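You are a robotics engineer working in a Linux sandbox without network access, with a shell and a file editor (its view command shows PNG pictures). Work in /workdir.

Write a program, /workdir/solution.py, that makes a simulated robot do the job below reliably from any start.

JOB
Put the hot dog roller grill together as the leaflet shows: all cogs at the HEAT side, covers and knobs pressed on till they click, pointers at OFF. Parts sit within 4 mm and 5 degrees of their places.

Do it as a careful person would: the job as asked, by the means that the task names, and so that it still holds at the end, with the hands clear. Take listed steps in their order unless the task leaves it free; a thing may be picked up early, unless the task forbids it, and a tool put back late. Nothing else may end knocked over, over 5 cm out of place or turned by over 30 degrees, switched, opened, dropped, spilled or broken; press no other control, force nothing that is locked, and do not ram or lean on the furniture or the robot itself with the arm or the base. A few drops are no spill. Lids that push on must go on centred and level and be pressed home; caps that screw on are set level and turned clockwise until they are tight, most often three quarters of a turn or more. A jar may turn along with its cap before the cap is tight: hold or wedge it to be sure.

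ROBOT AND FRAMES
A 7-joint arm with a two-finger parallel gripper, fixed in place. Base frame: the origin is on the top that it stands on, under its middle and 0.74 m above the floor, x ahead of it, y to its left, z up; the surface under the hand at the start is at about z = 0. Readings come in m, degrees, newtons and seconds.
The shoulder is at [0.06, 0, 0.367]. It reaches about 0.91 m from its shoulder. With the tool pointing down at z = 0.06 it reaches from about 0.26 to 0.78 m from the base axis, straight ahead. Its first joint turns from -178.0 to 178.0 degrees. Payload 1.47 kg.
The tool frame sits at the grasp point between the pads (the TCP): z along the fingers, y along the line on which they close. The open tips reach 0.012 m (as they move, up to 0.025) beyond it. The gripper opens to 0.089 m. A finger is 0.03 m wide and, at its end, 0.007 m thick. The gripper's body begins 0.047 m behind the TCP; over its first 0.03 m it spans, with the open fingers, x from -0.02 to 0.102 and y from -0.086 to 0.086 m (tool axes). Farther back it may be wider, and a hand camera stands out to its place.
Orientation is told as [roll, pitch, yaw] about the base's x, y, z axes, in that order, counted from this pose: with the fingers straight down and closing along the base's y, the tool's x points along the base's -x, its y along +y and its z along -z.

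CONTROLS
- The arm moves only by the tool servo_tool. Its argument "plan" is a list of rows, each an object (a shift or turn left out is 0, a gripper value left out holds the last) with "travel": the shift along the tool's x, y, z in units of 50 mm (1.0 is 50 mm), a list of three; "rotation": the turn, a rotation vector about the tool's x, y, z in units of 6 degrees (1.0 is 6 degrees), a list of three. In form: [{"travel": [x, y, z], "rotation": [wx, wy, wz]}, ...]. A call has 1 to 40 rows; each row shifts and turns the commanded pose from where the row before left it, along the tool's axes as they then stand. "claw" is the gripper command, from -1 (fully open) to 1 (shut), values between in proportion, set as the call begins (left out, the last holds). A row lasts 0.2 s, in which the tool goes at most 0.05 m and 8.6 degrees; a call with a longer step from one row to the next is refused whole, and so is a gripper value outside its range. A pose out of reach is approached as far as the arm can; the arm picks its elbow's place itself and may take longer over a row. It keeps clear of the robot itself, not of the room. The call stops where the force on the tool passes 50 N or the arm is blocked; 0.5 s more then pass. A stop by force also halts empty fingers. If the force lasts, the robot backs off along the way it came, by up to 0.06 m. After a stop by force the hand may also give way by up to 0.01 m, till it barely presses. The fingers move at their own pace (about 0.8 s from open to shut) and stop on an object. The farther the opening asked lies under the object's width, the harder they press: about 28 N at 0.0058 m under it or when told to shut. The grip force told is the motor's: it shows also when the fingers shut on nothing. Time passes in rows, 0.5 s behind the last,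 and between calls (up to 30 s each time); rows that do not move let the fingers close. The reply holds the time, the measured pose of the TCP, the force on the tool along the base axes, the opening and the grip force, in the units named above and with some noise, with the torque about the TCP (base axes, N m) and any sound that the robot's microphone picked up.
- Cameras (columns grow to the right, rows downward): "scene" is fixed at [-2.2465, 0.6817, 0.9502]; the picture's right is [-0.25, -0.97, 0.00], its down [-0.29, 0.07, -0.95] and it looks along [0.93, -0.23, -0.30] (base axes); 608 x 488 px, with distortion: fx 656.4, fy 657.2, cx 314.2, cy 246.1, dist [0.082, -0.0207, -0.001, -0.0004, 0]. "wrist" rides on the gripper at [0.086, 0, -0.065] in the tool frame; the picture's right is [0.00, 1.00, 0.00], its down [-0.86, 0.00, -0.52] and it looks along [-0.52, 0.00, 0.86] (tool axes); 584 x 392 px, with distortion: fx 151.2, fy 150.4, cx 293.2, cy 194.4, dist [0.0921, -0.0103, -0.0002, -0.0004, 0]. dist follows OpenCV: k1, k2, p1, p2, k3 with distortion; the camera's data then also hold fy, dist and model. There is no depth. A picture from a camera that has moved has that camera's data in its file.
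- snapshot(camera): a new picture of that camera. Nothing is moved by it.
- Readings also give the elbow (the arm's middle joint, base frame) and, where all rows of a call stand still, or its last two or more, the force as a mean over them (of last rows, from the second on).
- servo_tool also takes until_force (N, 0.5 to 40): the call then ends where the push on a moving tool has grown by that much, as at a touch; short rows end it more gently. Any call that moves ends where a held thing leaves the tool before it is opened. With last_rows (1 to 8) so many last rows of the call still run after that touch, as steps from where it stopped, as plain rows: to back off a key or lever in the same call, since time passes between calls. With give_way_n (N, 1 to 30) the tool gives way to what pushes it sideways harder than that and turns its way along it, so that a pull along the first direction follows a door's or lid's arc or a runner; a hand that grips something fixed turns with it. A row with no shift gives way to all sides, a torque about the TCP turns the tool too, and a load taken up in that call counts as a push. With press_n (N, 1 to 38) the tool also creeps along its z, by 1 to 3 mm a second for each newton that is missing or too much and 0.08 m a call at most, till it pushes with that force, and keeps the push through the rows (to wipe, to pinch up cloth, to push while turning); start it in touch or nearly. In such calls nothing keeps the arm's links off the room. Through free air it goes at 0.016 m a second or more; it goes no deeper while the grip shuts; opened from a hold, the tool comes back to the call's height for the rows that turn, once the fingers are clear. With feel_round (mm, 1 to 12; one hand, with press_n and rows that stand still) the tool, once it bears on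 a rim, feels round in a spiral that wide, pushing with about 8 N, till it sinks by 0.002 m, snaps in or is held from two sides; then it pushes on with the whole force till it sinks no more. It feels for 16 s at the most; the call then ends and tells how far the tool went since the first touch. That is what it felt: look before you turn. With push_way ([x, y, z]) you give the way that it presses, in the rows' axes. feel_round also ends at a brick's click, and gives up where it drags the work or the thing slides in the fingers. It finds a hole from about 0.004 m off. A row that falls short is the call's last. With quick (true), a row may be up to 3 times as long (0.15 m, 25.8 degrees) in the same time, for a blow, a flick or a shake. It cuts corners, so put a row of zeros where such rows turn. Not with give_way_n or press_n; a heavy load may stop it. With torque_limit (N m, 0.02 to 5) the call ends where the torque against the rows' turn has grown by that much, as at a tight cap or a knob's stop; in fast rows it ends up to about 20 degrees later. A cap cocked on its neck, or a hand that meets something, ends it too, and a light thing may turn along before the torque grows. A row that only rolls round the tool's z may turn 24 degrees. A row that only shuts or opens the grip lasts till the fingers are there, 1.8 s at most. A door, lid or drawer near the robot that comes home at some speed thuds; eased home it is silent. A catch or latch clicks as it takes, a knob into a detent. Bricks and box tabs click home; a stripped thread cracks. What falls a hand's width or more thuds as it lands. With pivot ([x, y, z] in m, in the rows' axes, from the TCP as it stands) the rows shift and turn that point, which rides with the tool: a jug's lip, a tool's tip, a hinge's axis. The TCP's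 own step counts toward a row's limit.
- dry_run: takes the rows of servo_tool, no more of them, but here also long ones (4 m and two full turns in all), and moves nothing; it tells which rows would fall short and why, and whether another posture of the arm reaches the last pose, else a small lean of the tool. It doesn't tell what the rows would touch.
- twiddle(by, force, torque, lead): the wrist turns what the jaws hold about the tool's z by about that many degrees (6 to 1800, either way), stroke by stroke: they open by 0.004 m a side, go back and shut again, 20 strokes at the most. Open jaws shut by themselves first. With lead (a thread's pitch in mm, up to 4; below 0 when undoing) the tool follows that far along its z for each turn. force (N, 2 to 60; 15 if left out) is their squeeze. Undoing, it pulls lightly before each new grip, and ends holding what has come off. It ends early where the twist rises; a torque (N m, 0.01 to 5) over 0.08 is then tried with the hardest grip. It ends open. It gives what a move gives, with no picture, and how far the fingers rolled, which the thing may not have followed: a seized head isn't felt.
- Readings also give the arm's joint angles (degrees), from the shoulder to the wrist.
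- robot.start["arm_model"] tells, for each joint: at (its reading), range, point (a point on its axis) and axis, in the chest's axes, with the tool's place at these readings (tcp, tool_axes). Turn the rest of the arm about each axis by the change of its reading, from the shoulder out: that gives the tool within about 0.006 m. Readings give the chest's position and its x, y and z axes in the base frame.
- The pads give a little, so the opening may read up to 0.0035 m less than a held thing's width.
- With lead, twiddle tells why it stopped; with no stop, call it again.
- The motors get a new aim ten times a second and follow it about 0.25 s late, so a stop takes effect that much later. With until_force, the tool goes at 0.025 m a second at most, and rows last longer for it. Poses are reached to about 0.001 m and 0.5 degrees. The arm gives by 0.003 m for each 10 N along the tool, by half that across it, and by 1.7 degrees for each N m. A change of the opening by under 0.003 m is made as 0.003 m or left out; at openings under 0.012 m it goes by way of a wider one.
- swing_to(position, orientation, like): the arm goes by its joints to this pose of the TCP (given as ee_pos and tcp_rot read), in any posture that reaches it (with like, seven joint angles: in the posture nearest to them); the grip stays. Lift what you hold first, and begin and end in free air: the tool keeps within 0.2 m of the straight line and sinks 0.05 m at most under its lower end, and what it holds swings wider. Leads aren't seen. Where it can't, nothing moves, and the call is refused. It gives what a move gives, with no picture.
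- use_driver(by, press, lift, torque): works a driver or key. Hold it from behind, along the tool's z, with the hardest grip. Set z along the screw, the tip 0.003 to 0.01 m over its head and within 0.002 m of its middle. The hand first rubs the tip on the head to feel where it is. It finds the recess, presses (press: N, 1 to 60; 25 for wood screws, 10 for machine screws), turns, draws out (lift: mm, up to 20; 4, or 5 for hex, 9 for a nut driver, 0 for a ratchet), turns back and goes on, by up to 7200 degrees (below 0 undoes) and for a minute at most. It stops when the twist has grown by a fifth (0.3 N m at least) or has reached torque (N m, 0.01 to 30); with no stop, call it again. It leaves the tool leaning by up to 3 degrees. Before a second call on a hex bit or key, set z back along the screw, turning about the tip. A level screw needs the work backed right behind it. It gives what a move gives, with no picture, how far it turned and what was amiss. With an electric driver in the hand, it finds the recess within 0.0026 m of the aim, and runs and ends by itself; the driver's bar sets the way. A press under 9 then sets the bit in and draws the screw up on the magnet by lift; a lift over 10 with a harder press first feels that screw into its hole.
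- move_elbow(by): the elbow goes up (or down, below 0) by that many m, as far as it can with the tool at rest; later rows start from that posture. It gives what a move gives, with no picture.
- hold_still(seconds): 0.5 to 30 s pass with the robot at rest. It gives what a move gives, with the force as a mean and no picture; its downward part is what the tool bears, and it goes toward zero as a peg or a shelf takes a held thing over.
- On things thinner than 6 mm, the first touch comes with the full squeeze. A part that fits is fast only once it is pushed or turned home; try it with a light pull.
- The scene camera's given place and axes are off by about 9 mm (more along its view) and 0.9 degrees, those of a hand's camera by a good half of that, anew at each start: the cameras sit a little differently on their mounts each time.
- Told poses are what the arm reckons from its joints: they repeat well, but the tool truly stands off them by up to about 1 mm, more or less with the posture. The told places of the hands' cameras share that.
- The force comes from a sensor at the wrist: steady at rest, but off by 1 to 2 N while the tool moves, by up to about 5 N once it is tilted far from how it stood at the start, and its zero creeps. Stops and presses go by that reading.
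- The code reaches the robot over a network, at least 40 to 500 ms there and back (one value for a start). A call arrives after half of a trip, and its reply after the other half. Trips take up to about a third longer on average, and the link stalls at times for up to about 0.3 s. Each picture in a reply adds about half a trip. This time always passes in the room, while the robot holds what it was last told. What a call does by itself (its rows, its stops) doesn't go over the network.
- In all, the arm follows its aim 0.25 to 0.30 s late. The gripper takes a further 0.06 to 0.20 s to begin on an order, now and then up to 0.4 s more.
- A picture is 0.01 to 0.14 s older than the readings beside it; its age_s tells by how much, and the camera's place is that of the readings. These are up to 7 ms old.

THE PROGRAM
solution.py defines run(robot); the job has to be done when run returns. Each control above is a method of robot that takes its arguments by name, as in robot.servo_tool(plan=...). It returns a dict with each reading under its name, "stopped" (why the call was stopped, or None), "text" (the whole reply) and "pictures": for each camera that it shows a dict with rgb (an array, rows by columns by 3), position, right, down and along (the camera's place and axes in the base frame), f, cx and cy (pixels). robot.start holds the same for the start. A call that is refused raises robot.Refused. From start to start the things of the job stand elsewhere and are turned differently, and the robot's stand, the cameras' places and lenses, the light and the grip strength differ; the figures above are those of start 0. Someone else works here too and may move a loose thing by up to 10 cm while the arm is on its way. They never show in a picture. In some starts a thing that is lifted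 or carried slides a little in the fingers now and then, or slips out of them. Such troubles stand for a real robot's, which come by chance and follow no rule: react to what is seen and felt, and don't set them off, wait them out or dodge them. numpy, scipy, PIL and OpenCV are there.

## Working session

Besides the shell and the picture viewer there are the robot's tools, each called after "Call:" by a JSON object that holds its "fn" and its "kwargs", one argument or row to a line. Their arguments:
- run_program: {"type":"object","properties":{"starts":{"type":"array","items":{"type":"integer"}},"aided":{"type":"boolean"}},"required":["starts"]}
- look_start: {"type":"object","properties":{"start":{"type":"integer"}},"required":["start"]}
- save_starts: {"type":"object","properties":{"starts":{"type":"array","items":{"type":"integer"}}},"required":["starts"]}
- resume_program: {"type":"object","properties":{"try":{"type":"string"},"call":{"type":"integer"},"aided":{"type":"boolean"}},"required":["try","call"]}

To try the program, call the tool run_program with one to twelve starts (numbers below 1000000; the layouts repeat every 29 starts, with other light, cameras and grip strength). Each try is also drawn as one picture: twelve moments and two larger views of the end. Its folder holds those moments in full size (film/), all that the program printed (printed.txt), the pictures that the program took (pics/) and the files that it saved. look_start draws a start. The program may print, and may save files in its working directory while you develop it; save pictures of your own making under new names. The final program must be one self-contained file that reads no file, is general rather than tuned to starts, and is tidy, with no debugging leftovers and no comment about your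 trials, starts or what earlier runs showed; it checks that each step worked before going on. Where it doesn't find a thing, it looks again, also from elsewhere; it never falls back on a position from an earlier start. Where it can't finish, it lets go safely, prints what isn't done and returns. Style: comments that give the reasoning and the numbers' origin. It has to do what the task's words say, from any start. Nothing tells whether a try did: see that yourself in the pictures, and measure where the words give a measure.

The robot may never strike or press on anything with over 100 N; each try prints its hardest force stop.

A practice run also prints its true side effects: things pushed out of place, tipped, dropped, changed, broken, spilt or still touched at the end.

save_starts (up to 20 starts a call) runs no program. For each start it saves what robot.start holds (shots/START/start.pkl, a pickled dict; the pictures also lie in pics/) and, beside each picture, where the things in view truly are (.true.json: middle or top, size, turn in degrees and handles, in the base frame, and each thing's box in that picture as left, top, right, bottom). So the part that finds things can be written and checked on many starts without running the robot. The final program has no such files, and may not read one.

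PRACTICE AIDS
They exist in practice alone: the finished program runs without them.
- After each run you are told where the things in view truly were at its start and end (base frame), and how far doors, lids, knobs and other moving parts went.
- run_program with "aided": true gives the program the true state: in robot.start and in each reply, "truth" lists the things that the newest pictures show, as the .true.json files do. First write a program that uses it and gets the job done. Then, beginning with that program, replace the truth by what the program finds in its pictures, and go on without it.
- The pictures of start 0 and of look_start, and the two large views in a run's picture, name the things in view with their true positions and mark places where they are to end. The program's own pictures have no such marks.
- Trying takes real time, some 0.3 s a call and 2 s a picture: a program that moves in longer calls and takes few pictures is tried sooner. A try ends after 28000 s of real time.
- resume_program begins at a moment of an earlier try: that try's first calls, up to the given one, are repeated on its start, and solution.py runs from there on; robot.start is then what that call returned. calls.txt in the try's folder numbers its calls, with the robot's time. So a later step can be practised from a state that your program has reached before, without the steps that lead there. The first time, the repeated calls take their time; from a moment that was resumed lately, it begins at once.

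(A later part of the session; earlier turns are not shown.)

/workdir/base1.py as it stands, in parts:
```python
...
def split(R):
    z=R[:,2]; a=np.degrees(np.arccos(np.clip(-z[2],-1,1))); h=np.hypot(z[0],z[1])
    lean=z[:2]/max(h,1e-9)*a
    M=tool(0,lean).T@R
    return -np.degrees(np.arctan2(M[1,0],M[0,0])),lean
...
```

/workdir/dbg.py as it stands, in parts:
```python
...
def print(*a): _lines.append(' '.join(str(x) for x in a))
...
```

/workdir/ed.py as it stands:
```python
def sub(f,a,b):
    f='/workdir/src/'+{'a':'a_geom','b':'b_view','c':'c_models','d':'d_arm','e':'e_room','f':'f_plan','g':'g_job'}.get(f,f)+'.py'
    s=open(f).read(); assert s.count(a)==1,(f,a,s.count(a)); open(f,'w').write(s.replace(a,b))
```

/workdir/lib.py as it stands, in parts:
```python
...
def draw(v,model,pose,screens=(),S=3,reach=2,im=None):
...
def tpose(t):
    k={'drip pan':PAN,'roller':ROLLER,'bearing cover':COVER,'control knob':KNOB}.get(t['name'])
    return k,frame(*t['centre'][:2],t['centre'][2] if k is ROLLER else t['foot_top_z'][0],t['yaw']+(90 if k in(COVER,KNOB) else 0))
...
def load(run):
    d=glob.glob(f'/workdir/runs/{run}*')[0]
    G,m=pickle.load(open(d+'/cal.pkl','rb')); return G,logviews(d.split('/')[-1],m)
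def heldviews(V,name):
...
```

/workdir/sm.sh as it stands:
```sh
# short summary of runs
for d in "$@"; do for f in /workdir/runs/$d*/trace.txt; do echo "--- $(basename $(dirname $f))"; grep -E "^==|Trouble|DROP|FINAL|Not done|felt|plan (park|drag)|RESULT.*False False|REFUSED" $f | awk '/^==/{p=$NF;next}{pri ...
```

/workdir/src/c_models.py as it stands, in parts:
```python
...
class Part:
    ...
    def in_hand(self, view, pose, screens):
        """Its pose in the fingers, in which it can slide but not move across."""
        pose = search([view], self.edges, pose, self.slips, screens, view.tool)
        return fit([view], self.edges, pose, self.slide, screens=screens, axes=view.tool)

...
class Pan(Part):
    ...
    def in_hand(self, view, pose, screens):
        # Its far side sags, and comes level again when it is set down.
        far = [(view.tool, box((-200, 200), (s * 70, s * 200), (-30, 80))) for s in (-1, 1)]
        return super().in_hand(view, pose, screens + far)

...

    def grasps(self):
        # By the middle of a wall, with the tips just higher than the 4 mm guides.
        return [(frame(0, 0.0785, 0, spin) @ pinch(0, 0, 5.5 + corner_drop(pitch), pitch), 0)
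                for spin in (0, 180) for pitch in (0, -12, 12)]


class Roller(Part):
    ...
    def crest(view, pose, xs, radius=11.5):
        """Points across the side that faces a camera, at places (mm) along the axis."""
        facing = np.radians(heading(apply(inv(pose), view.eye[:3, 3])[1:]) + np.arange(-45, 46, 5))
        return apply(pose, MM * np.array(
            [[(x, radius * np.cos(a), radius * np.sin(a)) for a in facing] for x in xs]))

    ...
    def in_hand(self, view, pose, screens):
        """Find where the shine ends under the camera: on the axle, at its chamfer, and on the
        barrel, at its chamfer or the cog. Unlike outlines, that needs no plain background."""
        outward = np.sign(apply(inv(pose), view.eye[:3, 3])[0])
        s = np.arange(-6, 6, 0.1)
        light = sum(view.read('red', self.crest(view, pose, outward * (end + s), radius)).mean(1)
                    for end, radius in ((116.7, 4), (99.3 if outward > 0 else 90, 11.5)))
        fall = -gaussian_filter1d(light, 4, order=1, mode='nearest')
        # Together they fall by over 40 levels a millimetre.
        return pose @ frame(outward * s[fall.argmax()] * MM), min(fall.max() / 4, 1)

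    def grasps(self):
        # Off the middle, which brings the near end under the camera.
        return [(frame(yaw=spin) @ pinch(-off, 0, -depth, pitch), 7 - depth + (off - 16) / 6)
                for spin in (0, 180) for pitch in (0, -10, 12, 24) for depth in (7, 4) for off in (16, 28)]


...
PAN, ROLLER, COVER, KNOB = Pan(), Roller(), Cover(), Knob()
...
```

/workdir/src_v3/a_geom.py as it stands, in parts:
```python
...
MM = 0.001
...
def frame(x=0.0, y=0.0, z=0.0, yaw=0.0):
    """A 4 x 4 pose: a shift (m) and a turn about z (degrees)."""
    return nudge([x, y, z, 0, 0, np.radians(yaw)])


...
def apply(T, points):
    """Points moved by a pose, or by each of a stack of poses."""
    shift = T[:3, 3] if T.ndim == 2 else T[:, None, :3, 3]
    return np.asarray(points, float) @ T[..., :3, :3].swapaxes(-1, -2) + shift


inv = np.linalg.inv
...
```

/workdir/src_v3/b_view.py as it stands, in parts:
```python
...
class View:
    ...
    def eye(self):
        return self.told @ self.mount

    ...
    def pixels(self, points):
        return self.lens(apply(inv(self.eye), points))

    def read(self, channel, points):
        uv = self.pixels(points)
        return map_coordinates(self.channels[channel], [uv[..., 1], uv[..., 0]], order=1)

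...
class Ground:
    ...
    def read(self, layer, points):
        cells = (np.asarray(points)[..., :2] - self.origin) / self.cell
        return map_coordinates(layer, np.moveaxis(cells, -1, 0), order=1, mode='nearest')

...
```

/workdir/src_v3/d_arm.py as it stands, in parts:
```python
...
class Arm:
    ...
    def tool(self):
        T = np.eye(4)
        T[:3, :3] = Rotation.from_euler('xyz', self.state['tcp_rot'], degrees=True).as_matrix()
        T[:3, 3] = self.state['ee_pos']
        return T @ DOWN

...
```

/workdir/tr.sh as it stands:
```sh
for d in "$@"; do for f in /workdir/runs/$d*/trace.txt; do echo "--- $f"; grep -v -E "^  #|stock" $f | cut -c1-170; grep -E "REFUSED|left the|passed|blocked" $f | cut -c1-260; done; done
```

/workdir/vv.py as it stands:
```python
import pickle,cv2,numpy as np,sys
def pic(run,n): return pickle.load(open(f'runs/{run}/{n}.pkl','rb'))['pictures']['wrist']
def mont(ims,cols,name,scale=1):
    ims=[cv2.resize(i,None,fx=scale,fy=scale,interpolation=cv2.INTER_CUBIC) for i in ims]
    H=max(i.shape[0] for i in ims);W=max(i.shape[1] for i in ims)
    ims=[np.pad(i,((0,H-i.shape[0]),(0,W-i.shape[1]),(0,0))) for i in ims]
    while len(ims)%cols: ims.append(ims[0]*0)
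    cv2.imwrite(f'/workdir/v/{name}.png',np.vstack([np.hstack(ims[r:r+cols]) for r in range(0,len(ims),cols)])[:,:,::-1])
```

Call:
{"fn": "run_program", "kwargs": {
  "starts": [30,33,35,39,44,50,54,57],
  "aided": true
}}

```text
start 30: the program ran to its end; ended at 568 s after 351 calls; force stops 0; side effects: none; picture: runs/027_start30/film.png
truly, at the start (base frame, m): roller grill middle [0.27, -0.219, 0.055], turned -86.0 degrees; roller middle [0.292, 0.185, 0.024], turned -14.0 degrees; roller middle [0.281, 0.138, 0.024], turned 166.0 degrees; roller middle [0.27, 0.093, 0.024], turned -14.0 degrees; roller middle [0.259, 0.048, 0.024], turned -14.0 degrees; roller middle [0.248, 0.001, 0.024], turned 166.0 degrees; bearing cover middle [0.361, -0.506, 0.008], turned -3.0 degrees; bearing cover middle [0.433, -0.532, 0.008], turned -6.0 degrees; control knob middle [0.387, -0.692, 0.01], turned -138.0 degrees; grill leaflet middle [0.537, -0.183, 0.133], turned -91.0 degrees; drying cradle middle [0.27, 0.093, 0.012], turned -104.0 degrees
truly, at the end (base frame, m): roller grill middle [0.27, -0.219, 0.055], turned -86.0 degrees; drip pan middle [0.301, -0.219, 0.059], turned -86.0 degrees; roller middle [0.372, -0.213, 0.086], turned -86.0 degrees; roller middle [0.264, -0.219, 0.086], turned -86.0 degrees; roller middle [0.3, -0.217, 0.086], turned -86.0 degrees; roller middle [0.336, -0.215, 0.086], turned -86.0 degrees; roller middle [0.228, -0.222, 0.086], turned -86.0 degrees; bearing cover middle [0.292, -0.098, 0.108], turned 94.0 degrees; control knob middle [0.157, -0.141, 0.06], turned -85.0 degrees; bearing cover middle [0.307, -0.337, 0.108], turned 94.0 degrees; control knob middle [0.168, -0.311, 0.06], turned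 -86.0 degrees; grill leaflet middle [0.537, -0.183, 0.133], turned -91.0 degrees; drying cradle middle [0.271, 0.095, 0.012], turned -104.0 degrees

start 33: the program ran to its end; ended at 847 s after 462 calls; force stops 1, the hardest at 50 N; side effects: none; picture: runs/027_start33/film.png
truly, at the start (base frame, m): roller grill middle [0.284, 0.113, 0.055], turned -95.0 degrees; drip pan middle [0.215, -0.16, 0.009], turned 27.0 degrees; roller middle [0.327, 0.523, 0.024], turned -23.0 degrees; roller middle [0.308, 0.479, 0.024], turned 157.0 degrees; roller middle [0.29, 0.437, 0.024], turned -23.0 degrees; roller middle [0.272, 0.393, 0.024], turned -23.0 degrees; roller middle [0.254, 0.349, 0.024], turned 157.0 degrees; bearing cover middle [0.381, -0.2, 0.008], turned 1.0 degrees; control knob middle [0.217, -0.333, 0.01], turned -112.0 degrees; bearing cover middle [0.529, -0.216, 0.008], turned -156.0 degrees; control knob middle [0.341, -0.388, 0.01], turned -117.0 degrees; grill leaflet middle [0.568, 0.13, 0.133], turned -97.0 degrees; drying cradle middle [0.29, 0.436, 0.012], turned -113.0 degrees
truly, at the end (base frame, m): roller grill middle [0.284, 0.113, 0.055], turned -95.0 degrees; drip pan middle [0.314, 0.109, 0.059], turned 175.0 degrees; roller middle [0.35, 0.108, 0.086], turned -95.0 degrees; roller middle [0.242, 0.118, 0.086], turned -95.0 degrees; roller middle [0.278, 0.114, 0.086], turned -95.0 degrees; roller middle [0.314, 0.111, 0.086], turned -95.0 degrees; roller middle [0.386, 0.105, 0.086], turned -95.0 degrees; bearing cover middle [0.303, -0.01, 0.108], turned 85.0 degrees; control knob middle [0.169, 0.038, 0.06], turned -96.0 degrees; bearing cover middle [0.325, 0.229, 0.108], turned -95.0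 degrees; control knob middle [0.184, 0.207, 0.06], turned -94.0 degrees; grill leaflet middle [0.568, 0.13, 0.133], turned -97.0 degrees; drying cradle middle [0.292, 0.439, 0.012], turned -113.0 degrees

start 35: the program ran to its end; ended at 624 s after 317 calls; force stops 0; side effects: none; picture: runs/027_start35/film.png
truly, at the start (base frame, m): roller grill middle [0.286, 0.023, 0.055], turned -84.0 degrees; drip pan middle [0.139, -0.254, 0.009], turned -102.0 degrees; roller middle [0.294, 0.409, 0.024], turned 2.0 degrees; roller middle [0.296, 0.361, 0.024], turned -178.0 degrees; roller middle [0.298, 0.315, 0.024], turned 2.0 degrees; roller middle [0.3, 0.268, 0.024], turned 2.0 degrees; roller middle [0.302, 0.22, 0.024], turned -178.0 degrees; bearing cover middle [0.322, -0.25, 0.008], turned -26.0 degrees; bearing cover middle [0.453, -0.322, 0.008], turned 23.0 degrees; control knob middle [0.357, -0.466, 0.01], turned 8.0 degrees; grill leaflet middle [0.58, 0.074, 0.133], turned -86.0 degrees; drying cradle middle [0.298, 0.314, 0.012], turned -88.0 degrees
truly, at the end (base frame, m): roller grill middle [0.286, 0.023, 0.055], turned -84.0 degrees; drip pan middle [0.315, 0.025, 0.059], turned -84.0 degrees; roller middle [0.388, 0.035, 0.086], turned -84.0 degrees; roller middle [0.352, 0.03, 0.086], turned -84.0 degrees; roller middle [0.316, 0.027, 0.086], turned -84.0 degrees; roller middle [0.28, 0.023, 0.086], turned -84.0 degrees; roller middle [0.244, 0.018, 0.086], turned -84.0 degrees; bearing cover middle [0.329, -0.093, 0.108], turned 97.0 degrees; control knob middle [0.169, 0.095, 0.06], turned -86.0 degrees; bearing cover middle [0.302, 0.146, 0.108], turned 96.0 degrees; control knob middle [0.188,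 -0.074, 0.06], turned -83.0 degrees; grill leaflet middle [0.58, 0.074, 0.133], turned -86.0 degrees; drying cradle middle [0.299, 0.312, 0.012], turned -88.0 degrees

start 39: the program ran to its end; ended at 1116 s after 612 calls; force stops 0; side effects: none; picture: runs/027_start39/film.png
truly, at the start (base frame, m): roller grill middle [0.42, 0.023, 0.055], turned -41.0 degrees; drip pan middle [0.436, -0.306, 0.009], turned 137.0 degrees; roller middle [0.166, 0.321, 0.024], turned 34.0 degrees; roller middle [0.193, 0.28, 0.024], turned -146.0 degrees; roller middle [0.218, 0.242, 0.024], turned 34.0 degrees; roller middle [0.244, 0.203, 0.024], turned 34.0 degrees; roller middle [0.271, 0.163, 0.024], turned -146.0 degrees; bearing cover middle [0.688, -0.139, 0.008], turned 52.0 degrees; control knob middle [0.626, -0.254, 0.01], turned 140.0 degrees; bearing cover middle [0.841, -0.1, 0.008], turned -173.0 degrees; control knob middle [0.676, -0.311, 0.01], turned -118.0 degrees; grill leaflet middle [0.578, 0.242, 0.133], turned -42.0 degrees; drying cradle middle [0.219, 0.242, 0.012], turned -56.0 degrees
truly, at the end (base frame, m): roller grill middle [0.42, 0.023, 0.055], turned -41.0 degrees; drip pan middle [0.441, 0.046, 0.059], turned 139.0 degrees; roller middle [0.487, 0.1, 0.086], turned -41.0 degrees; roller middle [0.418, 0.018, 0.086], turned -41.0 degrees; roller middle [0.44, 0.046, 0.086], turned -42.0 degrees; roller middle [0.464, 0.073, 0.086], turned -41.0 degrees; roller middle [0.289, -0.193, 0.014], turned -30.0 degrees; bearing cover middle [0.688, -0.139, 0.008], turned 52.0 degrees; control knob middle [0.626, -0.254, 0.01], turned 140.0 degrees; grill leaflet middle [0.578, 0.242, 0.133], turned -42.0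 degrees; drying cradle middle [0.216, 0.247, 0.012], turned -56.0 degrees

start 44: the program crashed; ended at 199 s after 105 calls; force stops 0; side effects: none; picture: runs/027_start44/film.png
truly, at the start (base frame, m): roller grill middle [0.33, 0.226, 0.055], turned -90.0 degrees; drip pan middle [0.244, -0.051, 0.009], turned 67.0 degrees; roller middle [0.207, 0.633, 0.024], turned 30.0 degrees; roller middle [0.231, 0.591, 0.024], turned -150.0 degrees; roller middle [0.254, 0.551, 0.024], turned 30.0 degrees; roller middle [0.277, 0.51, 0.024], turned 30.0 degrees; roller middle [0.301, 0.469, 0.024], turned -150.0 degrees; bearing cover middle [0.387, -0.046, 0.008], turned 1.0 degrees; control knob middle [0.191, -0.222, 0.01], turned -21.0 degrees; bearing cover middle [0.495, -0.179, 0.008], turned 175.0 degrees; control knob middle [0.389, -0.216, 0.01], turned -9.0 degrees; drying cradle middle [0.254, 0.551, 0.012], turned -60.0 degrees; grill leaflet middle [0.589, 0.204, 0.133], turned -89.0 degrees
truly, at the end (base frame, m): roller grill middle [0.33, 0.226, 0.055], turned -90.0 degrees; drip pan middle [0.359, 0.226, 0.059], turned 90.0 degrees; roller middle [0.396, 0.229, 0.095], turned -90.0 degrees; roller middle [0.23, 0.592, 0.024], turned -150.0 degrees; roller middle [0.253, 0.551, 0.024], turned 30.0 degrees; roller middle [0.277, 0.51, 0.024], turned 30.0 degrees; roller middle [0.432, 0.225, 0.086], turned -90.0 degrees; bearing cover middle [0.387, -0.046, 0.008], turned 1.0 degrees; control knob middle [0.191, -0.222, 0.01], turned -21.0 degrees; bearing cover middle [0.495, -0.179, 0.008], turned 175.0 degrees; control knob middle [0.389, -0.216, 0.01], turned -9.0 degrees; grill leaflet middle [0.589, 0.204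, 0.133], turned -89.0 degrees; drying cradle middle [0.254, 0.551, 0.012], turned -60.0 degrees
Traceback (most recent call last):
  File "solution.py", line 1777, in run
    try: _run(r)
         ~~~~^^^
  File "solution.py", line 1740, in run
    job.work()
    ~~~~~~~~^^
  File "solution.py", line 1715, in work
    self.step()
    ~~~~~~~~~^^
  File "solution.py", line 1700, in step
    self.put_in(goal, move.end, ways)
    ~~~~~~~~~~~^^^^^^^^^^^^^^^^^^^^^^
  File "solution.py", line 1649, in put_in
    place, pose = self.inspect(kind, goal)
                  ~~~~~~~~~~~~^^^^^^^^^^^^
  File "solution.py", line 1633, in inspect
    self.travel(others[k - 1] if k else aloft(self.arm.aim))
                ~~~~~~^^^^^^^
IndexError: list index out of range

start 50: the program crashed; ended at 349 s after 199 calls; force stops 0; side effects: none; picture: runs/027_start50/film.png
truly, at the start (base frame, m): roller grill middle [0.278, -0.285, 0.055], turned -86.0 degrees; drip pan middle [0.175, -0.538, 0.009], turned 5.0 degrees; roller middle [0.301, 0.125, 0.024], turned -17.0 degrees; roller middle [0.287, 0.079, 0.024], turned 163.0 degrees; roller middle [0.273, 0.035, 0.024], turned -17.0 degrees; roller middle [0.259, -0.01, 0.024], turned -17.0 degrees; roller middle [0.245, -0.056, 0.024], turned 163.0 degrees; bearing cover middle [0.376, -0.569, 0.008], turned 13.0 degrees; control knob middle [0.172, -0.674, 0.01], turned -51.0 degrees; bearing cover middle [0.537, -0.655, 0.008], turned 32.0 degrees; control knob middle [0.264, -0.705, 0.01], turned 15.0 degrees; grill leaflet middle [0.558, -0.277, 0.133], turned -87.0 degrees
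truly, at the end (base frame, m): roller grill middle [0.278, -0.285, 0.055], turned -86.0 degrees; drip pan middle [0.309, -0.284, 0.059], turned 4.0 degrees; roller middle [0.374, -0.043, 0.031], turned -50.0 degrees; roller middle [0.287, 0.08, 0.024], turned 163.0 degrees; roller middle [0.273, 0.034, 0.023], turned -17.0 degrees; roller middle [0.38, -0.275, 0.095], turned -86.0 degrees; roller middle [0.245, -0.056, 0.024], turned 163.0 degrees; control knob middle [0.172, -0.674, 0.01], turned -51.0 degrees; bearing cover middle [0.537, -0.655, 0.008], turned 32.0 degrees; grill leaflet middle [0.559, -0.277, 0.133], turned -88.0 degrees; drying cradle middle [0.273, 0.035, 0.012], turned -107.0 degrees
Traceback (most recent call last):
  File "solution.py", line 1777, in run
    try: _run(r)
         ~~~~^^^
  File "solution.py", line 1740, in run
    job.work()
    ~~~~~~~~^^
  File "solution.py", line 1715, in work
    self.step()
    ~~~~~~~~~^^
  File "solution.py", line 1700, in step
    self.put_in(goal, move.end, ways)
    ~~~~~~~~~~~^^^^^^^^^^^^^^^^^^^^^^
  File "solution.py", line 1649, in put_in
    place, pose = self.inspect(kind, goal)
                  ~~~~~~~~~~~~^^^^^^^^^^^^
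  File "solution.py", line 1633, in inspect
    self.travel(others[k - 1] if k else aloft(self.arm.aim))
                ~~~~~~^^^^^^^
IndexError: list index out of range

start 54: the program ran to its end; ended at 551 s after 301 calls; force stops 0; side effects: none; picture: runs/027_start54/film.png
truly, at the start (base frame, m): roller grill middle [0.392, 0.018, 0.055], turned -43.0 degrees; drip pan middle [0.572, -0.257, 0.009], turned -145.0 degrees; roller middle [0.157, 0.351, 0.024], turned 23.0 degrees; roller middle [0.175, 0.307, 0.024], turned -157.0 degrees; roller middle [0.194, 0.265, 0.024], turned 23.0 degrees; roller middle [0.212, 0.221, 0.024], turned 23.0 degrees; roller middle [0.231, 0.177, 0.024], turned -157.0 degrees; bearing cover middle [0.661, -0.129, 0.008], turned -127.0 degrees; control knob middle [0.668, -0.375, 0.01], turned 157.0 degrees; bearing cover middle [0.829, -0.029, 0.008], turned 48.0 degrees; control knob middle [0.786, -0.289, 0.01], turned -1.0 degrees; grill leaflet middle [0.607, 0.22, 0.133], turned -45.0 degrees
truly, at the end (base frame, m): roller grill middle [0.392, 0.018, 0.055], turned -43.0 degrees; drip pan middle [0.409, 0.043, 0.062], turned -132.0 degrees; roller middle [0.157, 0.351, 0.024], turned 23.0 degrees; roller middle [0.175, 0.307, 0.024], turned -157.0 degrees; roller middle [0.194, 0.265, 0.024], turned 23.0 degrees; roller middle [0.212, 0.221, 0.024], turned 23.0 degrees; roller middle [0.231, 0.177, 0.024], turned -157.0 degrees; bearing cover middle [0.661, -0.129, 0.008], turned -127.0 degrees; control knob middle [0.668, -0.375, 0.01], turned 157.0 degrees; bearing cover middle [0.829, -0.029, 0.008], turned 48.0 degrees; control knob middle [0.786, -0.289, 0.01], turned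 -1.0 degrees; grill leaflet middle [0.607, 0.22, 0.133], turned -45.0 degrees; drying cradle middle [0.194, 0.264, 0.012], turned -67.0 degrees

start 57: the program ran to its end; ended at 623 s after 351 calls; force stops 0; side effects: none; picture: runs/027_start57/film.png
truly, at the start (base frame, m): roller grill middle [0.278, -0.262, 0.055], turned -91.0 degrees; drip pan middle [0.214, -0.561, 0.009], turned -11.0 degrees; roller middle [0.269, 0.113, 0.024], turned 1.0 degrees; roller middle [0.27, 0.065, 0.024], turned -179.0 degrees; roller middle [0.271, 0.019, 0.024], turned 1.0 degrees; roller middle [0.272, -0.028, 0.024], turned 1.0 degrees; roller middle [0.273, -0.076, 0.024], turned -179.0 degrees; bearing cover middle [0.359, -0.566, 0.008], turned 0.0 degrees; control knob middle [-0.019, -0.662, 0.01], turned 14.0 degrees; bearing cover middle [0.412, -0.565, 0.008], turned 0.0 degrees; control knob middle [0.327, -0.739, 0.01], turned 164.0 degrees
truly, at the end (base frame, m): roller grill middle [0.278, -0.262, 0.055], turned -91.0 degrees; drip pan middle [0.308, -0.262, 0.059], turned -1.0 degrees; roller middle [0.38, -0.265, 0.086], turned -91.0 degrees; roller middle [0.273, -0.262, 0.086], turned -91.0 degrees; roller middle [0.309, -0.263, 0.086], turned -91.0 degrees; roller middle [0.344, -0.264, 0.086], turned -91.0 degrees; roller middle [0.236, -0.261, 0.086], turned -91.0 degrees; bearing cover middle [0.311, -0.143, 0.108], turned 88.0 degrees; control knob middle [0.172, -0.174, 0.06], turned -91.0 degrees; bearing cover middle [0.305, -0.383, 0.108], turned 89.0 degrees; control knob middle [0.168, -0.344, 0.06], turned -91.0 degrees; grill leaflet middle [0.542, -0.367, 0.133], turned -90.0 degrees; drying cradle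 middle [0.266, 0.025, 0.012], turned -90.0 degrees
```

```bash
cd /workdir; sh sm.sh 027
```

```text
--- 027_start30
[6] roller: the arm fell short.
[10] FINAL ok 2/0 1/0 0/0 0/0 1/0 0/0 1/0 1/0 1/1 1/0
--- 027_start33
[10] control knob: it is not to be seen.
[10] control knob: it slipped out of the fingers.
[10]   DROPPED control knob from [204 -164 55] grill frame [283 -54 55] [([0.209, -0.204, 0.015], -45.0, 95, [-0.008, 0.039]), ([0.184, 0.207, 0.06], -94.0, 0, [0.05, 0.07])]
[10]   plan park [0.25 -54.08 0.03 -106.29 0.00 -0.00] [0.49 -55.00 0.03 0.00 55.00 -0.00]
[10] control knob: it is not where it was seen.
[10]   plan park [0.25 -54.06 0.03 -106.19 0.00 -0.00] [0.49 -55.00 0.03 0.00 55.00 -0.00]
[10] control knob: it is not where it was seen.
[10]   plan park [0.25 -54.05 0.03 -106.28 -0.00 -0.00] [0.49 -55.00 0.03 0.00 55.00 0.00]
[10] control knob: the arm met something on its way.
[10] FINAL ok 1/0 1/0 1/0 1/0 1/0 2/0 1/0 1/0 0/1 0/-1
--- 027_start35
[10] FINAL BAD 1/0 2/0 1/0 1/0 1/0 0/0 1/0 1/1 171/1 1/1
--- 027_start39
[5] roller: it slipped out of the fingers.
[5]   DROPPED roller from [417 19 110] grill frame [1 -5 110] [([0.417, 0.018, 0.086], -41.0, 11, [0.067, 0.105]), ([0.44, 0.046, 0.086], -42.0, 11, [0.067, 0.105])]
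[5] roller: it slipped out of the fingers.
[5]   DROPPED roller from [267 169 69] grill frame [-211 7 69] [([0.271, 0.17, 0.023], -146.0, 11, [0.004, 0.042]), ([0.44, 0.046, 0.086], -42.0, 11, [0.067, 0.105])]
      2 [5] roller: it does not go in.
[5] roller: it is not where it was seen.
[5]   #340 swing_to REFUSED it found no way there; nothing moved
      3 [5] roller: it does not go in.
[5] roller: it slipped out of the fingers.
[5]   DROPPED roller from [290 -192 49] grill frame [45 -248 49] [([0.3, -0.197, 0.014], -30.0, 101, [-0.008, 0.036]), ([0.418, 0.018, 0.086], -41.0, 11, [0.067, 0.105])]
[5] roller: it is not where it was seen.
      2 [5] roller: it does not go in.
[5] Not done: roller, roller, bearing cover, bearing cover, control knob, control knob
[5] FINAL BAD 1/0 0/0 1/0 1/-1 2/0 37/0 441/-87 215/-87 427/-179 259/-179
--- 027_start44
--- 027_start50
[1] drip pan: the grill is not to be seen.
[1] drip pan: it slipped out of the fingers.
[1]   DROPPED drip pan from [175 -536 76] grill frame [243 -122 76] [([0.175, -0.537, 0.009], 6.0, 0, [0.0, 0.018])]
[2] roller: it is not where it was seen.
[2] roller: it slipped out of the fingers.
[2]   DROPPED roller from [378 -51 68] grill frame [-226 116 68] [([0.38, -0.038, 0.033], -51.0, 14, [-0.01, 0.076]), ([0.258, -0.01, 0.023], -17.0, 13, [0.004, 0.042])]
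[2] roller: the fingers met something.
--- 027_start54
[1] drip pan: it is not where it was seen.
[1] drip pan: the hand cannot get to its place.
      4 [1] drip pan: it is not to be seen.
[1]   #182 swing_to REFUSED it found no way there; nothing moved
      5 [1] drip pan: it is not to be seen.
[1] Not done: drip pan, roller, roller, roller, roller, roller, bearing cover, bearing cover, control knob, control knob
[1] FINAL BAD 6/1 254/-114 242/-114 236/-114 235/-114 240/-114 431/-84 208/-84 557/-160 388/-160
--- 027_start57
[6]   plan drag [0.23 -20.20 0.05 -90.00 0.00 0.00] [0.18 -16.14 0.05 -85.94 0.00 0.00]
[6] roller: it is not where it was seen.
[10] FINAL ok 1/0 1/0 0/0 1/0 1/0 1/0 1/-1 1/0 1/0 1/0
```

```bash
cd /workdir && sh tr.sh 027_start54 | head -24; sh tr.sh 027_start44 | tail -12;  sh tr.sh 027_start50 | grep -v "survey" | tail -48; grep -B3 -A3 "arm met something" runs/027_start33/trace.txt | cut -c1-250; grep -B4 "fell short" runs/027_start30/trace.txt | cut -c1-300
```

```text
--- /workdir/runs/027_start54/trace.txt
== drip pan 1
first 0.9251700680272109
grill [0.3926 0.0177] -42.7 0.94 [0.2 3.3 7.9] [-0.2   0.72 -0.49]
  refind [-1.4  0.5  0. ] -0.1 1.0 0.74 TRUE[0.1 0.3 0.0] yaw-0.0 tilt0
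  plan fit [0.54 -34.03 0.03 20.95 0.00 0.00] [0.30 -3.44 0.08 39.26 0.00 0.00]
  refind [-0.2  0.1  0. ] -0.1 1.0 0.7 TRUE[0.4 0.1 0.0] yaw0.0 tilt0
Trouble with the drip pan: it is not where it was seen.
== drip pan 1
  survey False [(0.53, -31.0, -10.0), (0.63, -31.0, -10.0), (0.53, -19.0, 80.0)]
  refind [-0.9  0.4  0. ] 0.1 1.0 0.75 TRUE[-0.0 0.2 0.0] yaw-0.1 tilt0
  plan fit [0.54 -34.02 0.03 20.85 0.00 0.00] [0.30 -3.44 0.08 39.26 0.00 0.00]
  refind [-0.2  0.1  0. ] -0.1 1.0 0.71 TRUE[0.2 0.2 0.0] yaw0.0 tilt0
  grip [-0.1  0.   0. ] [-0.  0. -0.] 0.66 TRUE[0.5 0.0 0.7] yaw-0.0 tilt1
  route [(0.54, -34, 106), (0.48, -27, 106), (0.48, -27, 175), (0.35, -11, 175), (0.3, -3, 175)]
  grip [4.9 0.  0. ] [ 0. -0. -0.] 0.49 TRUE[-4.7 0.8 0.9] yaw-0.4 tilt1
  local grill [-0.  -0.6  0.3] -0.05 1.0 110
  touch at [0.3 0.  2.1] 0.9
  local grill [-0.2 -0.   0.5] -0.1 0.91 234
  local grill [0.  0.  0.4] 0.02 0.92 278
  RESULT drip pan False [ 2.   5.4 -4. ] 0.2 TRUE[-5.1 -0.3 3.0] yaw0.7 tilt2
== drip pan 1
Trouble with the drip pan: the hand cannot get to its place.
== drip pan 1
  RESULT roller False [0. 0. 0.] -0.0 TRUE[0.8 -0.3 0.0] yaw-0.1 tilt11
== roller 3
  refind [0.6 0.4 0. ] 0.3 1.0 0.81 TRUE[-1.3 1.1 0.0] yaw0.3 tilt3
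  plan fit [0.66 75.76 0.04 46.09 0.00 0.00] [0.40 31.95 0.10 121.85 0.00 0.00]
  refind [0.2 0.2 0. ] 0.0 1.0 0.69 TRUE[-1.5 0.9 0.0] yaw0.3 tilt3
  grip [ 1.6 -0.   0. ] [ 0. -0. -0.] 1 TRUE[-3.3 -0.8 0.7] yaw0.4 tilt3
  route [(0.66, 76, 86), (0.55, 58, 86), (0.55, 58, 155), (0.45, 43, 155), (0.4, 32, 155)]
  grip [0.3 0.  0. ] [ 0.  0. -0.] 1 TRUE[-2.8 0.8 0.3] yaw-0.1 tilt3
  local grill [0.2 0.2 0.7] 0.1 1.0 163
  touch at [-0.  -0.2  7.4] 1.6
  local grill [0.2 0.3 0.6] 0.05 0.96 233
cpu 36.422863173
  route [(0.55, -86, 106), (0.55, -86, 106), (0.55, -86, 175), (0.35, -66, 175), (0.34, -59, 175)]
Trouble with the drip pan: it slipped out of the fingers.
== drip pan 1
  DROPPED drip pan from [175 -536 76] grill frame [243 -122 76] [([0.175, -0.537, 0.009], 6.0, 0, [0.0, 0.018])]
  refind grill [0.  0.3 0. ] 0.91
  refind [ 0.1 -0.   0. ] -0.2 1.0 0.93 TRUE[-0.2 -0.6 -0.0] yaw0.2 tilt0
  plan fit [0.55 -86.11 0.03 -1.91 0.00 0.00] [0.34 -59.40 0.08 26.41 0.00 0.00]
  refind [0.1 0.2 0. ] -0.0 1.0 0.8 TRUE[-0.3 -0.8 -0.0] yaw0.2 tilt0
  grip [-0.6  0.   0. ] [0. 0. 0.] 0.77 TRUE[1.3 -0.0 1.5] yaw0.3 tilt1
  route [(0.55, -86, 106), (0.55, -86, 106), (0.55, -86, 175), (0.35, -66, 175), (0.34, -59, 175)]
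  grip [0.7 0.  0. ] [ 0. -0. -0.] 0.57 TRUE[0.2 -0.2 1.8] yaw0.0 tilt1
  local grill [ 0.1 -0.1  0.7] 0.02 1.0 124
  touch at [ 0.7  0.5 -0.6] 0.2
  local grill [-0.  -0.1  0.5] -0.02 0.96 266
  RESULT drip pan False [ 0.9 -0.2  1.6] -0.2 TRUE[1.2 -0.0 -0.0] yaw-0.2 tilt0
== roller 2
  refind [-15.6   0.7   0. ] -4.7 1.0 0.22 TRUE[22.6 -27.0 10.5] yaw5.1 tilt3
Trouble with the roller: it is not where it was seen.
== roller 2
  refind [ 0.9 -0.5  0. ] -0.8 1.0 0.57 TRUE[-1.0 -0.2 0.0] yaw0.4 tilt3
  plan fit [0.28 25.03 0.04 42.47 0.00 0.00] [0.44 -42.39 0.10 43.42 0.00 0.00]
  refind [ 0.3 -0.6 -0. ] 0.2 1.0 0.56 TRUE[-1.2 0.4 0.0] yaw0.2 tilt3
  grip [4.4 0.  0. ] [-0.  0. -0.] 1 TRUE[-5.6 0.5 0.9] yaw0.0 tilt1
  route [(0.28, 25, 86), (0.33, -11, 86), (0.33, -11, 155), (0.35, -25, 155), (0.43, -42, 155)]
Trouble with the roller: it slipped out of the fingers.
== roller 2
  DROPPED roller from [378 -51 68] grill frame [-226 116 68] [([0.38, -0.038, 0.033], -51.0, 14, [-0.01, 0.076]), ([0.258, -0.01, 0.023], -17.0, 13, [0.004, 0.042])]
  refind grill [-0.1  0.2  0. ] 0.93
  refind [-0.1  2.   0. ] 1.1 1.0 0.68 TRUE[0.1 -1.0 0.0] yaw-0.4 tilt3
  plan fit [0.25 17.08 0.04 33.72 0.00 0.00] [0.41 -39.34 0.10 -133.53 0.00 0.00]
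  refind [-0.1 -0.3  0. ] -0.4 1.0 0.6 TRUE[0.2 -0.7 0.0] yaw0.0 tilt3
Trouble with the roller: the fingers met something.
== roller 2
  refind [ 0.6 -0.6 -0. ] -0.1 1.0 0.6 TRUE[-1.3 0.2 -1.0] yaw-0.4 tilt11
  plan fit [0.22 -4.12 0.04 13.47 0.00 0.00] [0.44 -42.39 0.10 43.42 0.00 0.00]
  refind [-0.1 -0.3  0. ] -0.2 1.0 0.52 TRUE[-1.2 0.5 -1.0] yaw-0.2 tilt11
  grip [4. 0. 0.] [ 0. -0. -0.] 1 TRUE[-5.9 0.1 0.1] yaw-0.1 tilt11
  route [(0.21, -4, 146), (0.35, -14, 146), (0.36, -16, 146), (0.36, -16, 155), (0.43, -42, 155)]
  grip [-0.3  0.  -0. ] [ 0. -0. -0.] 1 TRUE[-5.5 0.4 0.5] yaw-0.2 tilt11
  local grill [ 0.  -0.2  0.7] 0.05 0.94 199
  touch at [ 0.4  0.3 18.1] 1.8
  grip [0.2 0.  0. ] [ 0. -0. -0.] 1 TRUE[-5.3 0.5 -0.7] yaw-0.4 tilt12
  local grill [ 0.1 -0.2  0.5] 0.03 0.95 204
  touch at [0.7 0.1 7.2] 0.8
  local grill [ 0.1 -0.   0.6] 0.02 0.92 293
cpu 86.656707184
  #60 servo plan=5 t106 [96.9 -544.5 106.6] [-0.1 0.1 95.8] F[-0.3 0.1 0.1] M[-0.01 -0.04 0.01] g0.0 q[-84 33 -2 111 3 36 -4] stopped in row 4: the held thing left the tool 
  #135 swing  t238 [385.1 -60.6 86.5] [-0.2 -0.2 125.9] F[0.3 0.6 0.1] M[-0.08 0.06 0.01] g0.0 q[-10 9 -0 157 2 14 42] the held thing left the tool 
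  #411 swing  t759 [342.3 -403.6 175.4] [-1.4 33.3 125.9] F[0.0 -0.1 -0.4] M[0.00 -0.02 0.00] g40.0 q[-65 13 8 150 -8 -15 4]  
  #412 swing  t761 [345.3 -408.4 175.0] [-2.3 11.8 127.4] F[0.1 0.5 -0.3] M[-0.02 0.01 -0.02] g40.0 q[-59 13 3 133 6 23 -8]  
  #413 swing  t762 [350.1 -410.3 171.1] [-3.0 4.7 128.3] F[0.0 -0.3 -0.3] M[0.08 0.01 0.00] g40.0 q[-58 17 3 125 4 34 -8] the force on the tool passed its limit at 50 N (the readings are from after the stop) {'stops so far': '1, the hardest at 50 N'}
Trouble with the control knob: the arm met something on its way.
== control knob 10
  survey False [(0.47, -59.0, -10.0), (0.37, -59.0, 80.0), (0.47, -47.0, 80.0)]
  #414 servo plan=3 t764 [349.9 -409.8 175.0] [-3.0 4.5 128.3] F[-0.1 0.0 -0.4] M[0.04 0.00 -0.01] g40.0 q[-58 16 3 125 4 35 -8]  {'stops so far': '1, the hardest at 50 N'}
  #168 servo plan=5 t276 [264.3 -3.4 140.5] [0.2 0.0 166.9] F[-0.4 -0.2 -0.2] M[0.03 -0.06 0.00] g35.5 q[-14 -34 23 181 24 33 -2]  {'out of reach, approached as far as the arm can': "row 1 (row 1: the arm would meet the robot's body; short by 0.019 m and 0.0 degrees)"}
  #169 move_ by=-0.08 t277 [264.3 -3.4 140.6] [0.2 0.0 166.8] F[-0.3 -0.2 -0.2] M[0.03 -0.05 0.00] g35.5 q[-14 -34 23 181 24 33 -2]  {'out of reach, approached as far as the arm can': 'row 1'}
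  #170 servo plan=5 t278 [264.4 -3.6 138.3] [0.2 0.0 166.8] F[-0.4 -0.1 -0.2] M[0.00 -0.05 0.01] g35.5 q[-14 -33 24 181 24 32 -2]  {'out of reach, approached as far as the arm can': "row 1 (row 1: the arm would meet the robot's body; short by 0.02 m and 0.0 degrees)"}
  #171 move_ by=-0.08 t278 [264.5 -3.7 138.4] [0.2 0.0 166.8] F[-0.4 0.0 -0.2] M[-0.01 -0.05 0.00] g35.5 q[-14 -33 24 181 24 32 -2]  {'out of reach, approached as far as the arm can': 'row 1'}
Trouble with the roller: the arm fell short.
```

```bash
cd /workdir && grep -E "^grill|^first" runs/027*/trace.txt | cut -c1-120; cat > t24.py <<'E'
from lib import *
import matplotlib; matplotlib.use('Agg')
ims=[]
for run,n in (('027_start44',2),('027_start50',1),('027_start50',0),('027_start30',0)):
    G,V=load(run)
    i,v,p,t=heldviews(V,'roller')[n]
    im=draw(v,ROLLER.edges,p,S=3)
    outward = np.sign(apply(inv(p), v.eye[:3, 3])[0])
    s = np.arange(-8, 8, 1.)
    for end, radius in ((116.7, 4), (99.3 if outward > 0 else 90, 11.5)):
        print(run,i,outward,end,v.read('red', ROLLER.crest(v, p, outward * (end + s), radius)).mean(1).round())
        for u in v.pixels(ROLLER.crest(v,p,[outward*end],radius)).reshape(-1,2): cv2.circle(im,tuple((u*3+1).astype(int)),1,(255,255,0))
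    c=(v.pixels(apply(p,[outward*0.1,0,0]))*3).astype(int)
    ims.append(im[max(c[1]-200,0):c[1]+200,c[0]-160:c[0]+160])
mont(ims,4,'b')
E
sed -i '/matplotlib/d' t24.py; python3 t24.py
```

```text
runs/027_start30/trace.txt:first 0.7932203389830509
runs/027_start30/trace.txt:grill [ 0.2711 -0.2191] -86.2 0.88 [ 5.6 -1.6  0.7] [-0.28  0.32 -0.34]
runs/027_start33/trace.txt:first 0.9618320610687023
runs/027_start33/trace.txt:grill [0.2834 0.1124] -95.2 0.95 [-5.1  6.3 10.8] [-0.05 -0.47  0.31]
runs/027_start35/trace.txt:first 0.9452054794520548
runs/027_start35/trace.txt:grill [0.2853 0.0227] -83.4 0.94 [-2.8 -3.2 -8.4] [ 0.06  0.28 -0.43]
runs/027_start39/trace.txt:first 0.6568627450980392
runs/027_start39/trace.txt:grill [0.4205 0.0237] -41.4 0.9 [ -6.1  -3.  -15.6] [-0.26  0.05  0.27]
runs/027_start44/trace.txt:first 0.8095238095238095
runs/027_start44/trace.txt:grill [0.3303 0.2261] -89.9 0.93 [0.7 2.4 9.6] [-0.61  0.04  0.09]
runs/027_start50/trace.txt:first 0.7157360406091371
runs/027_start50/trace.txt:grill [ 0.2846 -0.2763] -86.5 0.44 [-4.2 -8.   4.2] [-0.29  0.14  1.17]
runs/027_start50/trace.txt:first 0.8653846153846154
runs/027_start50/trace.txt:grill [ 0.279 -0.285] -85.8 0.9 [-1.8 -0.7  9.4] [-0.53  0.03  0.33]
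runs/027_start54/trace.txt:first 0.9251700680272109
runs/027_start54/trace.txt:grill [0.3926 0.0177] -42.7 0.94 [0.2 3.3 7.9] [-0.2   0.72 -0.49]
runs/027_start57/trace.txt:first 0.9612403100775194
runs/027_start57/trace.txt:grill [ 0.2773 -0.2616] -91.3 0.91 [ 0.2 -0.3  2.5] [ 0.16  0.16 -0.64]
027_start44 89 1.0 116.7 [124. 123. 123. 121. 120. 120. 118. 117. 116. 115. 126. 143.   0.   0.
   0.   0.]
027_start44 89 1.0 99.3 [136. 135. 135. 135. 134. 133. 132. 130. 130. 129. 108. 128. 131. 133.
 133. 132.]
027_start50 180 1.0 116.7 [136. 134. 133. 131. 127. 125. 124. 123. 120. 119.  99.  73.  76.  78.
  23.   0.]
027_start50 180 1.0 99.3 [150. 149. 150. 150. 150. 150. 148. 148. 146. 123. 111. 113. 117. 119.
 118. 117.]
027_start50 132 1.0 116.7 [137. 134. 134. 130. 130. 128. 126. 125. 123. 121. 131. 163. 165. 164.
  96.   0.]
027_start50 132 1.0 99.3 [148. 148. 148. 146. 146. 146. 146. 143. 142. 113. 132. 138. 142. 145.
 146. 147.]
027_start30 63 1.0 116.7 [122. 121. 118. 117. 114. 113. 111. 110. 109. 100. 137. 136. 137. 137.
 137. 137.]
027_start30 63 1.0 99.3 [130. 130. 130. 130. 130. 130. 129. 129. 109.  88. 101. 106. 111. 114.
 118. 121.]
```

View /workdir/v/b.png

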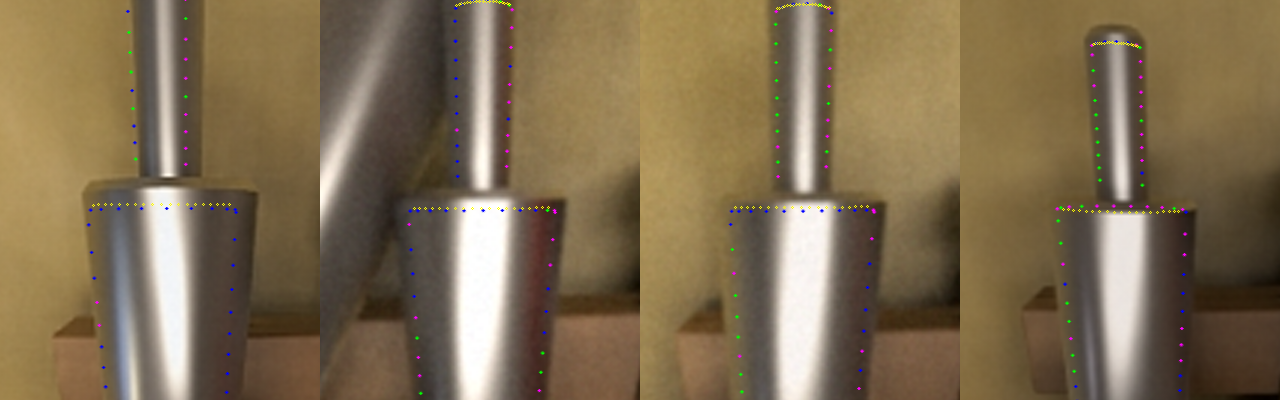

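```bash
cd /workdir && python3 - <<'E'
from ed import sub
s=open('src/c_models.py').read()
a=s.index('''        """Find where the shine ends under the camera'''); b=s.index('    def grasps(self):\n        # Off the middle')
s=s[:a]+'''        """Along the barrel the picture stays the same, up to its chamfer or the cog, one of
        which is under the camera. Unlike outlines, that needs no plain background."""
        outward = np.sign(apply(inv(pose), view.eye[:3, 3])[0])
        s = np.arange(-7, 7, 0.1)
        light = view.read('red', self.crest(view, pose, outward * (s + (99.3 if outward > 0 else 90))))
        change = abs(gaussian_filter1d(light, 3, axis=0, order=1, mode='nearest')).mean(1)
        peaks = (change > change.max() / 2) & (change >= np.roll(change, -1))
        # There it changes by over 30 levels a millimetre.
        return pose @ frame(outward * s[peaks.argmax()] * MM), min(change.max() / 3, 1)

'''+s[b:]
open('src/c_models.py','w').write(s)
E
cat > t25.py <<'E'
from lib import *
for d in sorted(glob.glob('runs/018_*')+glob.glob('runs/02[67]_*')):
    run=d.split('/')[-1]; G,V=load(run); out=[]
    for i,v,p,t in heldviews(V,'roller'):
        if v.tool[2,3]<0.05 : continue
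        q,sh=ROLLER.in_hand(v,p,[]); o=np.sign(apply(inv(p), v.eye[:3, 3])[0])
        out.append(f"{'P' if o>0 else 'C'}{o*(inv(p)@q)[0,3]*1000:.1f}"+(f'({sh:.1f})' if sh<1 else ''))
    print(run,(v.mount[:3,3]*1000).round(1) if out else '',' '.join(out[:16]))
E
python3 t25.py
```

```text
018_start30 [ 5.7 -1.5  0.7] P0.2 P0.2 C-0.5 C-0.0 P0.1 P0.2 P-0.4 P4.3 P5.1 C-0.8 C-0.0
018_start33 [-4.7  6.2 10.8] C-1.0 C-0.7 C-0.7 C-0.2 C-0.1 C-0.6 C-0.3 C-0.8 C-0.7 C-0.9
018_start35 [-2.4 -3.  -8.4] P0.1 P0.6 C-0.8 C-0.0 P0.1 P6.2 P-0.5 P1.6 C-1.4 C-0.6
018_start36 [-0.7 -1.  -2.8] P0.7 P0.6 C-0.8 C-0.9 P0.5 P0.9 P0.3 P0.4 C-0.4 C-0.2
026_start30  
026_start33 [-5.1  6.2 10.8] C-1.2 C-0.6 C-0.7 C0.1 C-0.9 C0.1 C-0.5 C-0.2 C-0.6 C-0.3
026_start35 [-2.7 -3.3 -8.5] P1.1 P0.1 C-0.8 C-0.6 P0.2 P1.6 P0.1 P1.6(0.9) C-0.1 C-0.4
026_start36 [-0.8 -0.8 -2.7] P0.7 P0.6 C-0.2 C-0.4 P0.3 P0.4 P0.9 P0.2 C-0.4 C-0.5
027_start30 [ 5.6 -1.6  0.7] P0.0 P0.0 P0.5 P0.0 P-0.3 P0.3 P1.1 P4.5 C-0.6 C0.2
027_start33 [-5.1  6.3 10.8] C-0.3 C-0.1 C-0.7 C-1.0 C-0.2 C-0.4 C0.2 C-0.1 C-0.7 C-0.9
027_start35 [-2.8 -3.2 -8.4] P0.5 P-0.2 C-0.6 C-0.0 P0.5 P1.9 P0.5 P1.3(1.0) C-0.3 C-0.8
027_start39 [ -6.1  -3.  -15.6] P0.5 P0.5 P1.0 P-0.2 P0.7 P0.3 C0.5 C0.0 C-0.1 C0.3 C-1.9 C-1.9 C-0.6 C-1.3 C-1.5 C-1.9
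027_start44 [0.7 2.4 9.6] C0.7 C-0.7 P1.5 P1.9
027_start50 [-1.8 -0.7  9.4] P0.5 P0.9 P0.8 P1.0
027_start54  
027_start57 [ 0.2 -0.3  2.5] P-0.1 P-0.3 P-0.4 P0.1 P-0.7 P1.4 C-0.5 C-0.9 C-0.8 C-0.2
```

```bash
cd /workdir && python3 - <<'E'
from ed import sub
sub('c','''(99.3 if outward > 0 else 90))))''','''(99.6 if outward > 0 else 89.3))))''')
sub('c','''        peaks = (change > change.max() / 2) & (change >= np.roll(change, -1))
        # There it changes by over 30 levels a millimetre.
        return pose @ frame(outward * s[peaks.argmax()] * MM), min(change.max() / 3, 1)
''','''        # There it changes by over 30 levels a millimetre, and before that by under 10.
        peaks = (change > 1.6) & (change >= np.roll(change, -1))
        return pose @ frame(outward * s[peaks.argmax()] * MM), float(peaks.any())
''')
E
python3 t25.py; cat > t26.py <<'E'
from lib import *
ims=[]
for run,ks in (('027_start54',None),('027_start50',None),('027_start44',None)):
    G,V=load(run)
    H=heldviews(V,'drip pan')
    H=[(i,v,tpose(t)[1]@frame(),t) for i,v in V.items() for t in v.truth or [] if t['name']=='drip pan' and v.gap<0.006 and v.gap>0.001]
    for i,v,p,t in H[-2:][:2 if run[-2:]=='54' else 0]:
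        p=frame(*t['centre'],t['yaw'])@frame(z=-0.009)
        ims.append(draw(v,PAN.edges,p,S=1))
G,V=load('027_start54')
for i in list(V)[8:10]:
    v=V[i]; t=[t for t in v.truth if t['name']=='drip pan'][0]; ims.append(draw(v,PAN.edges,tpose(t)[1],S=1))
mont(ims,2,'b')
E
python3 t26.py
```

```text
018_start30 [ 5.7 -1.5  0.7] P-0.1 P-0.1 C0.2 C0.7 P-0.2 P-0.1 P-0.7 P-1.5 P-0.8 C-0.1 C0.7
018_start33 [-4.7  6.2 10.8] C-0.3 C-0.0 C-0.0 C0.5 C0.6 C0.1 C0.4 C-0.1 C0.0 C-0.2
018_start35 [-2.4 -3.  -8.4] P-0.2 P0.3 C-0.1 C0.7 P-0.2 P0.5 P-0.8 P1.3 C-0.7 C0.1
018_start36 [-0.7 -1.  -2.8] P0.4 P0.3 C-0.1 C-0.2 P0.2 P0.6 P0.0 P0.1 C0.3 C0.5
026_start30  
026_start33 [-5.1  6.2 10.8] C-0.5 C0.1 C-0.0 C0.8 C-0.2 C0.8 C0.2 C0.5 C0.1 C0.4
026_start35 [-2.7 -3.3 -8.5] P0.8 P-0.2 C-0.1 C0.1 P-0.1 P0.2 P-0.2 P1.3 C0.6 C0.3
026_start36 [-0.8 -0.8 -2.7] P0.4 P0.3 C0.5 C0.3 P0.0 P0.1 P0.6 P-0.1 C0.3 C0.2
027_start30 [ 5.6 -1.6  0.7] P-0.3 P-0.3 P0.2 P-0.3 P-0.6 P0.0 P0.8 P-0.0 C0.1 C0.9
027_start33 [-5.1  6.3 10.8] C0.4 C0.6 C-0.0 C-0.3 C0.5 C0.3 C0.9 C0.6 C0.0 C-0.2
027_start35 [-2.8 -3.2 -8.4] P0.2 P-0.5 C0.1 C0.7 P0.2 P1.6 P0.2 P1.0 C0.4 C-0.1
027_start39 [ -6.1  -3.  -15.6] P0.2 P0.2 P0.7 P-0.5 P0.4 P-0.0 C1.2 C0.7 C0.6 C1.0 C-1.2 C-1.2 C0.1 C-0.6 C-0.8 C-1.2
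027_start44 [0.7 2.4 9.6] C1.4 C-0.0 P1.2 P0.7
027_start50 [-1.8 -0.7  9.4] P0.2 P0.6 P0.5 P0.7
027_start54  
027_start57 [ 0.2 -0.3  2.5] P-0.4 P-0.6 P-0.7 P-0.2 P-1.0 P-0.0 C0.2 C-0.2 C-0.1 C0.5
```

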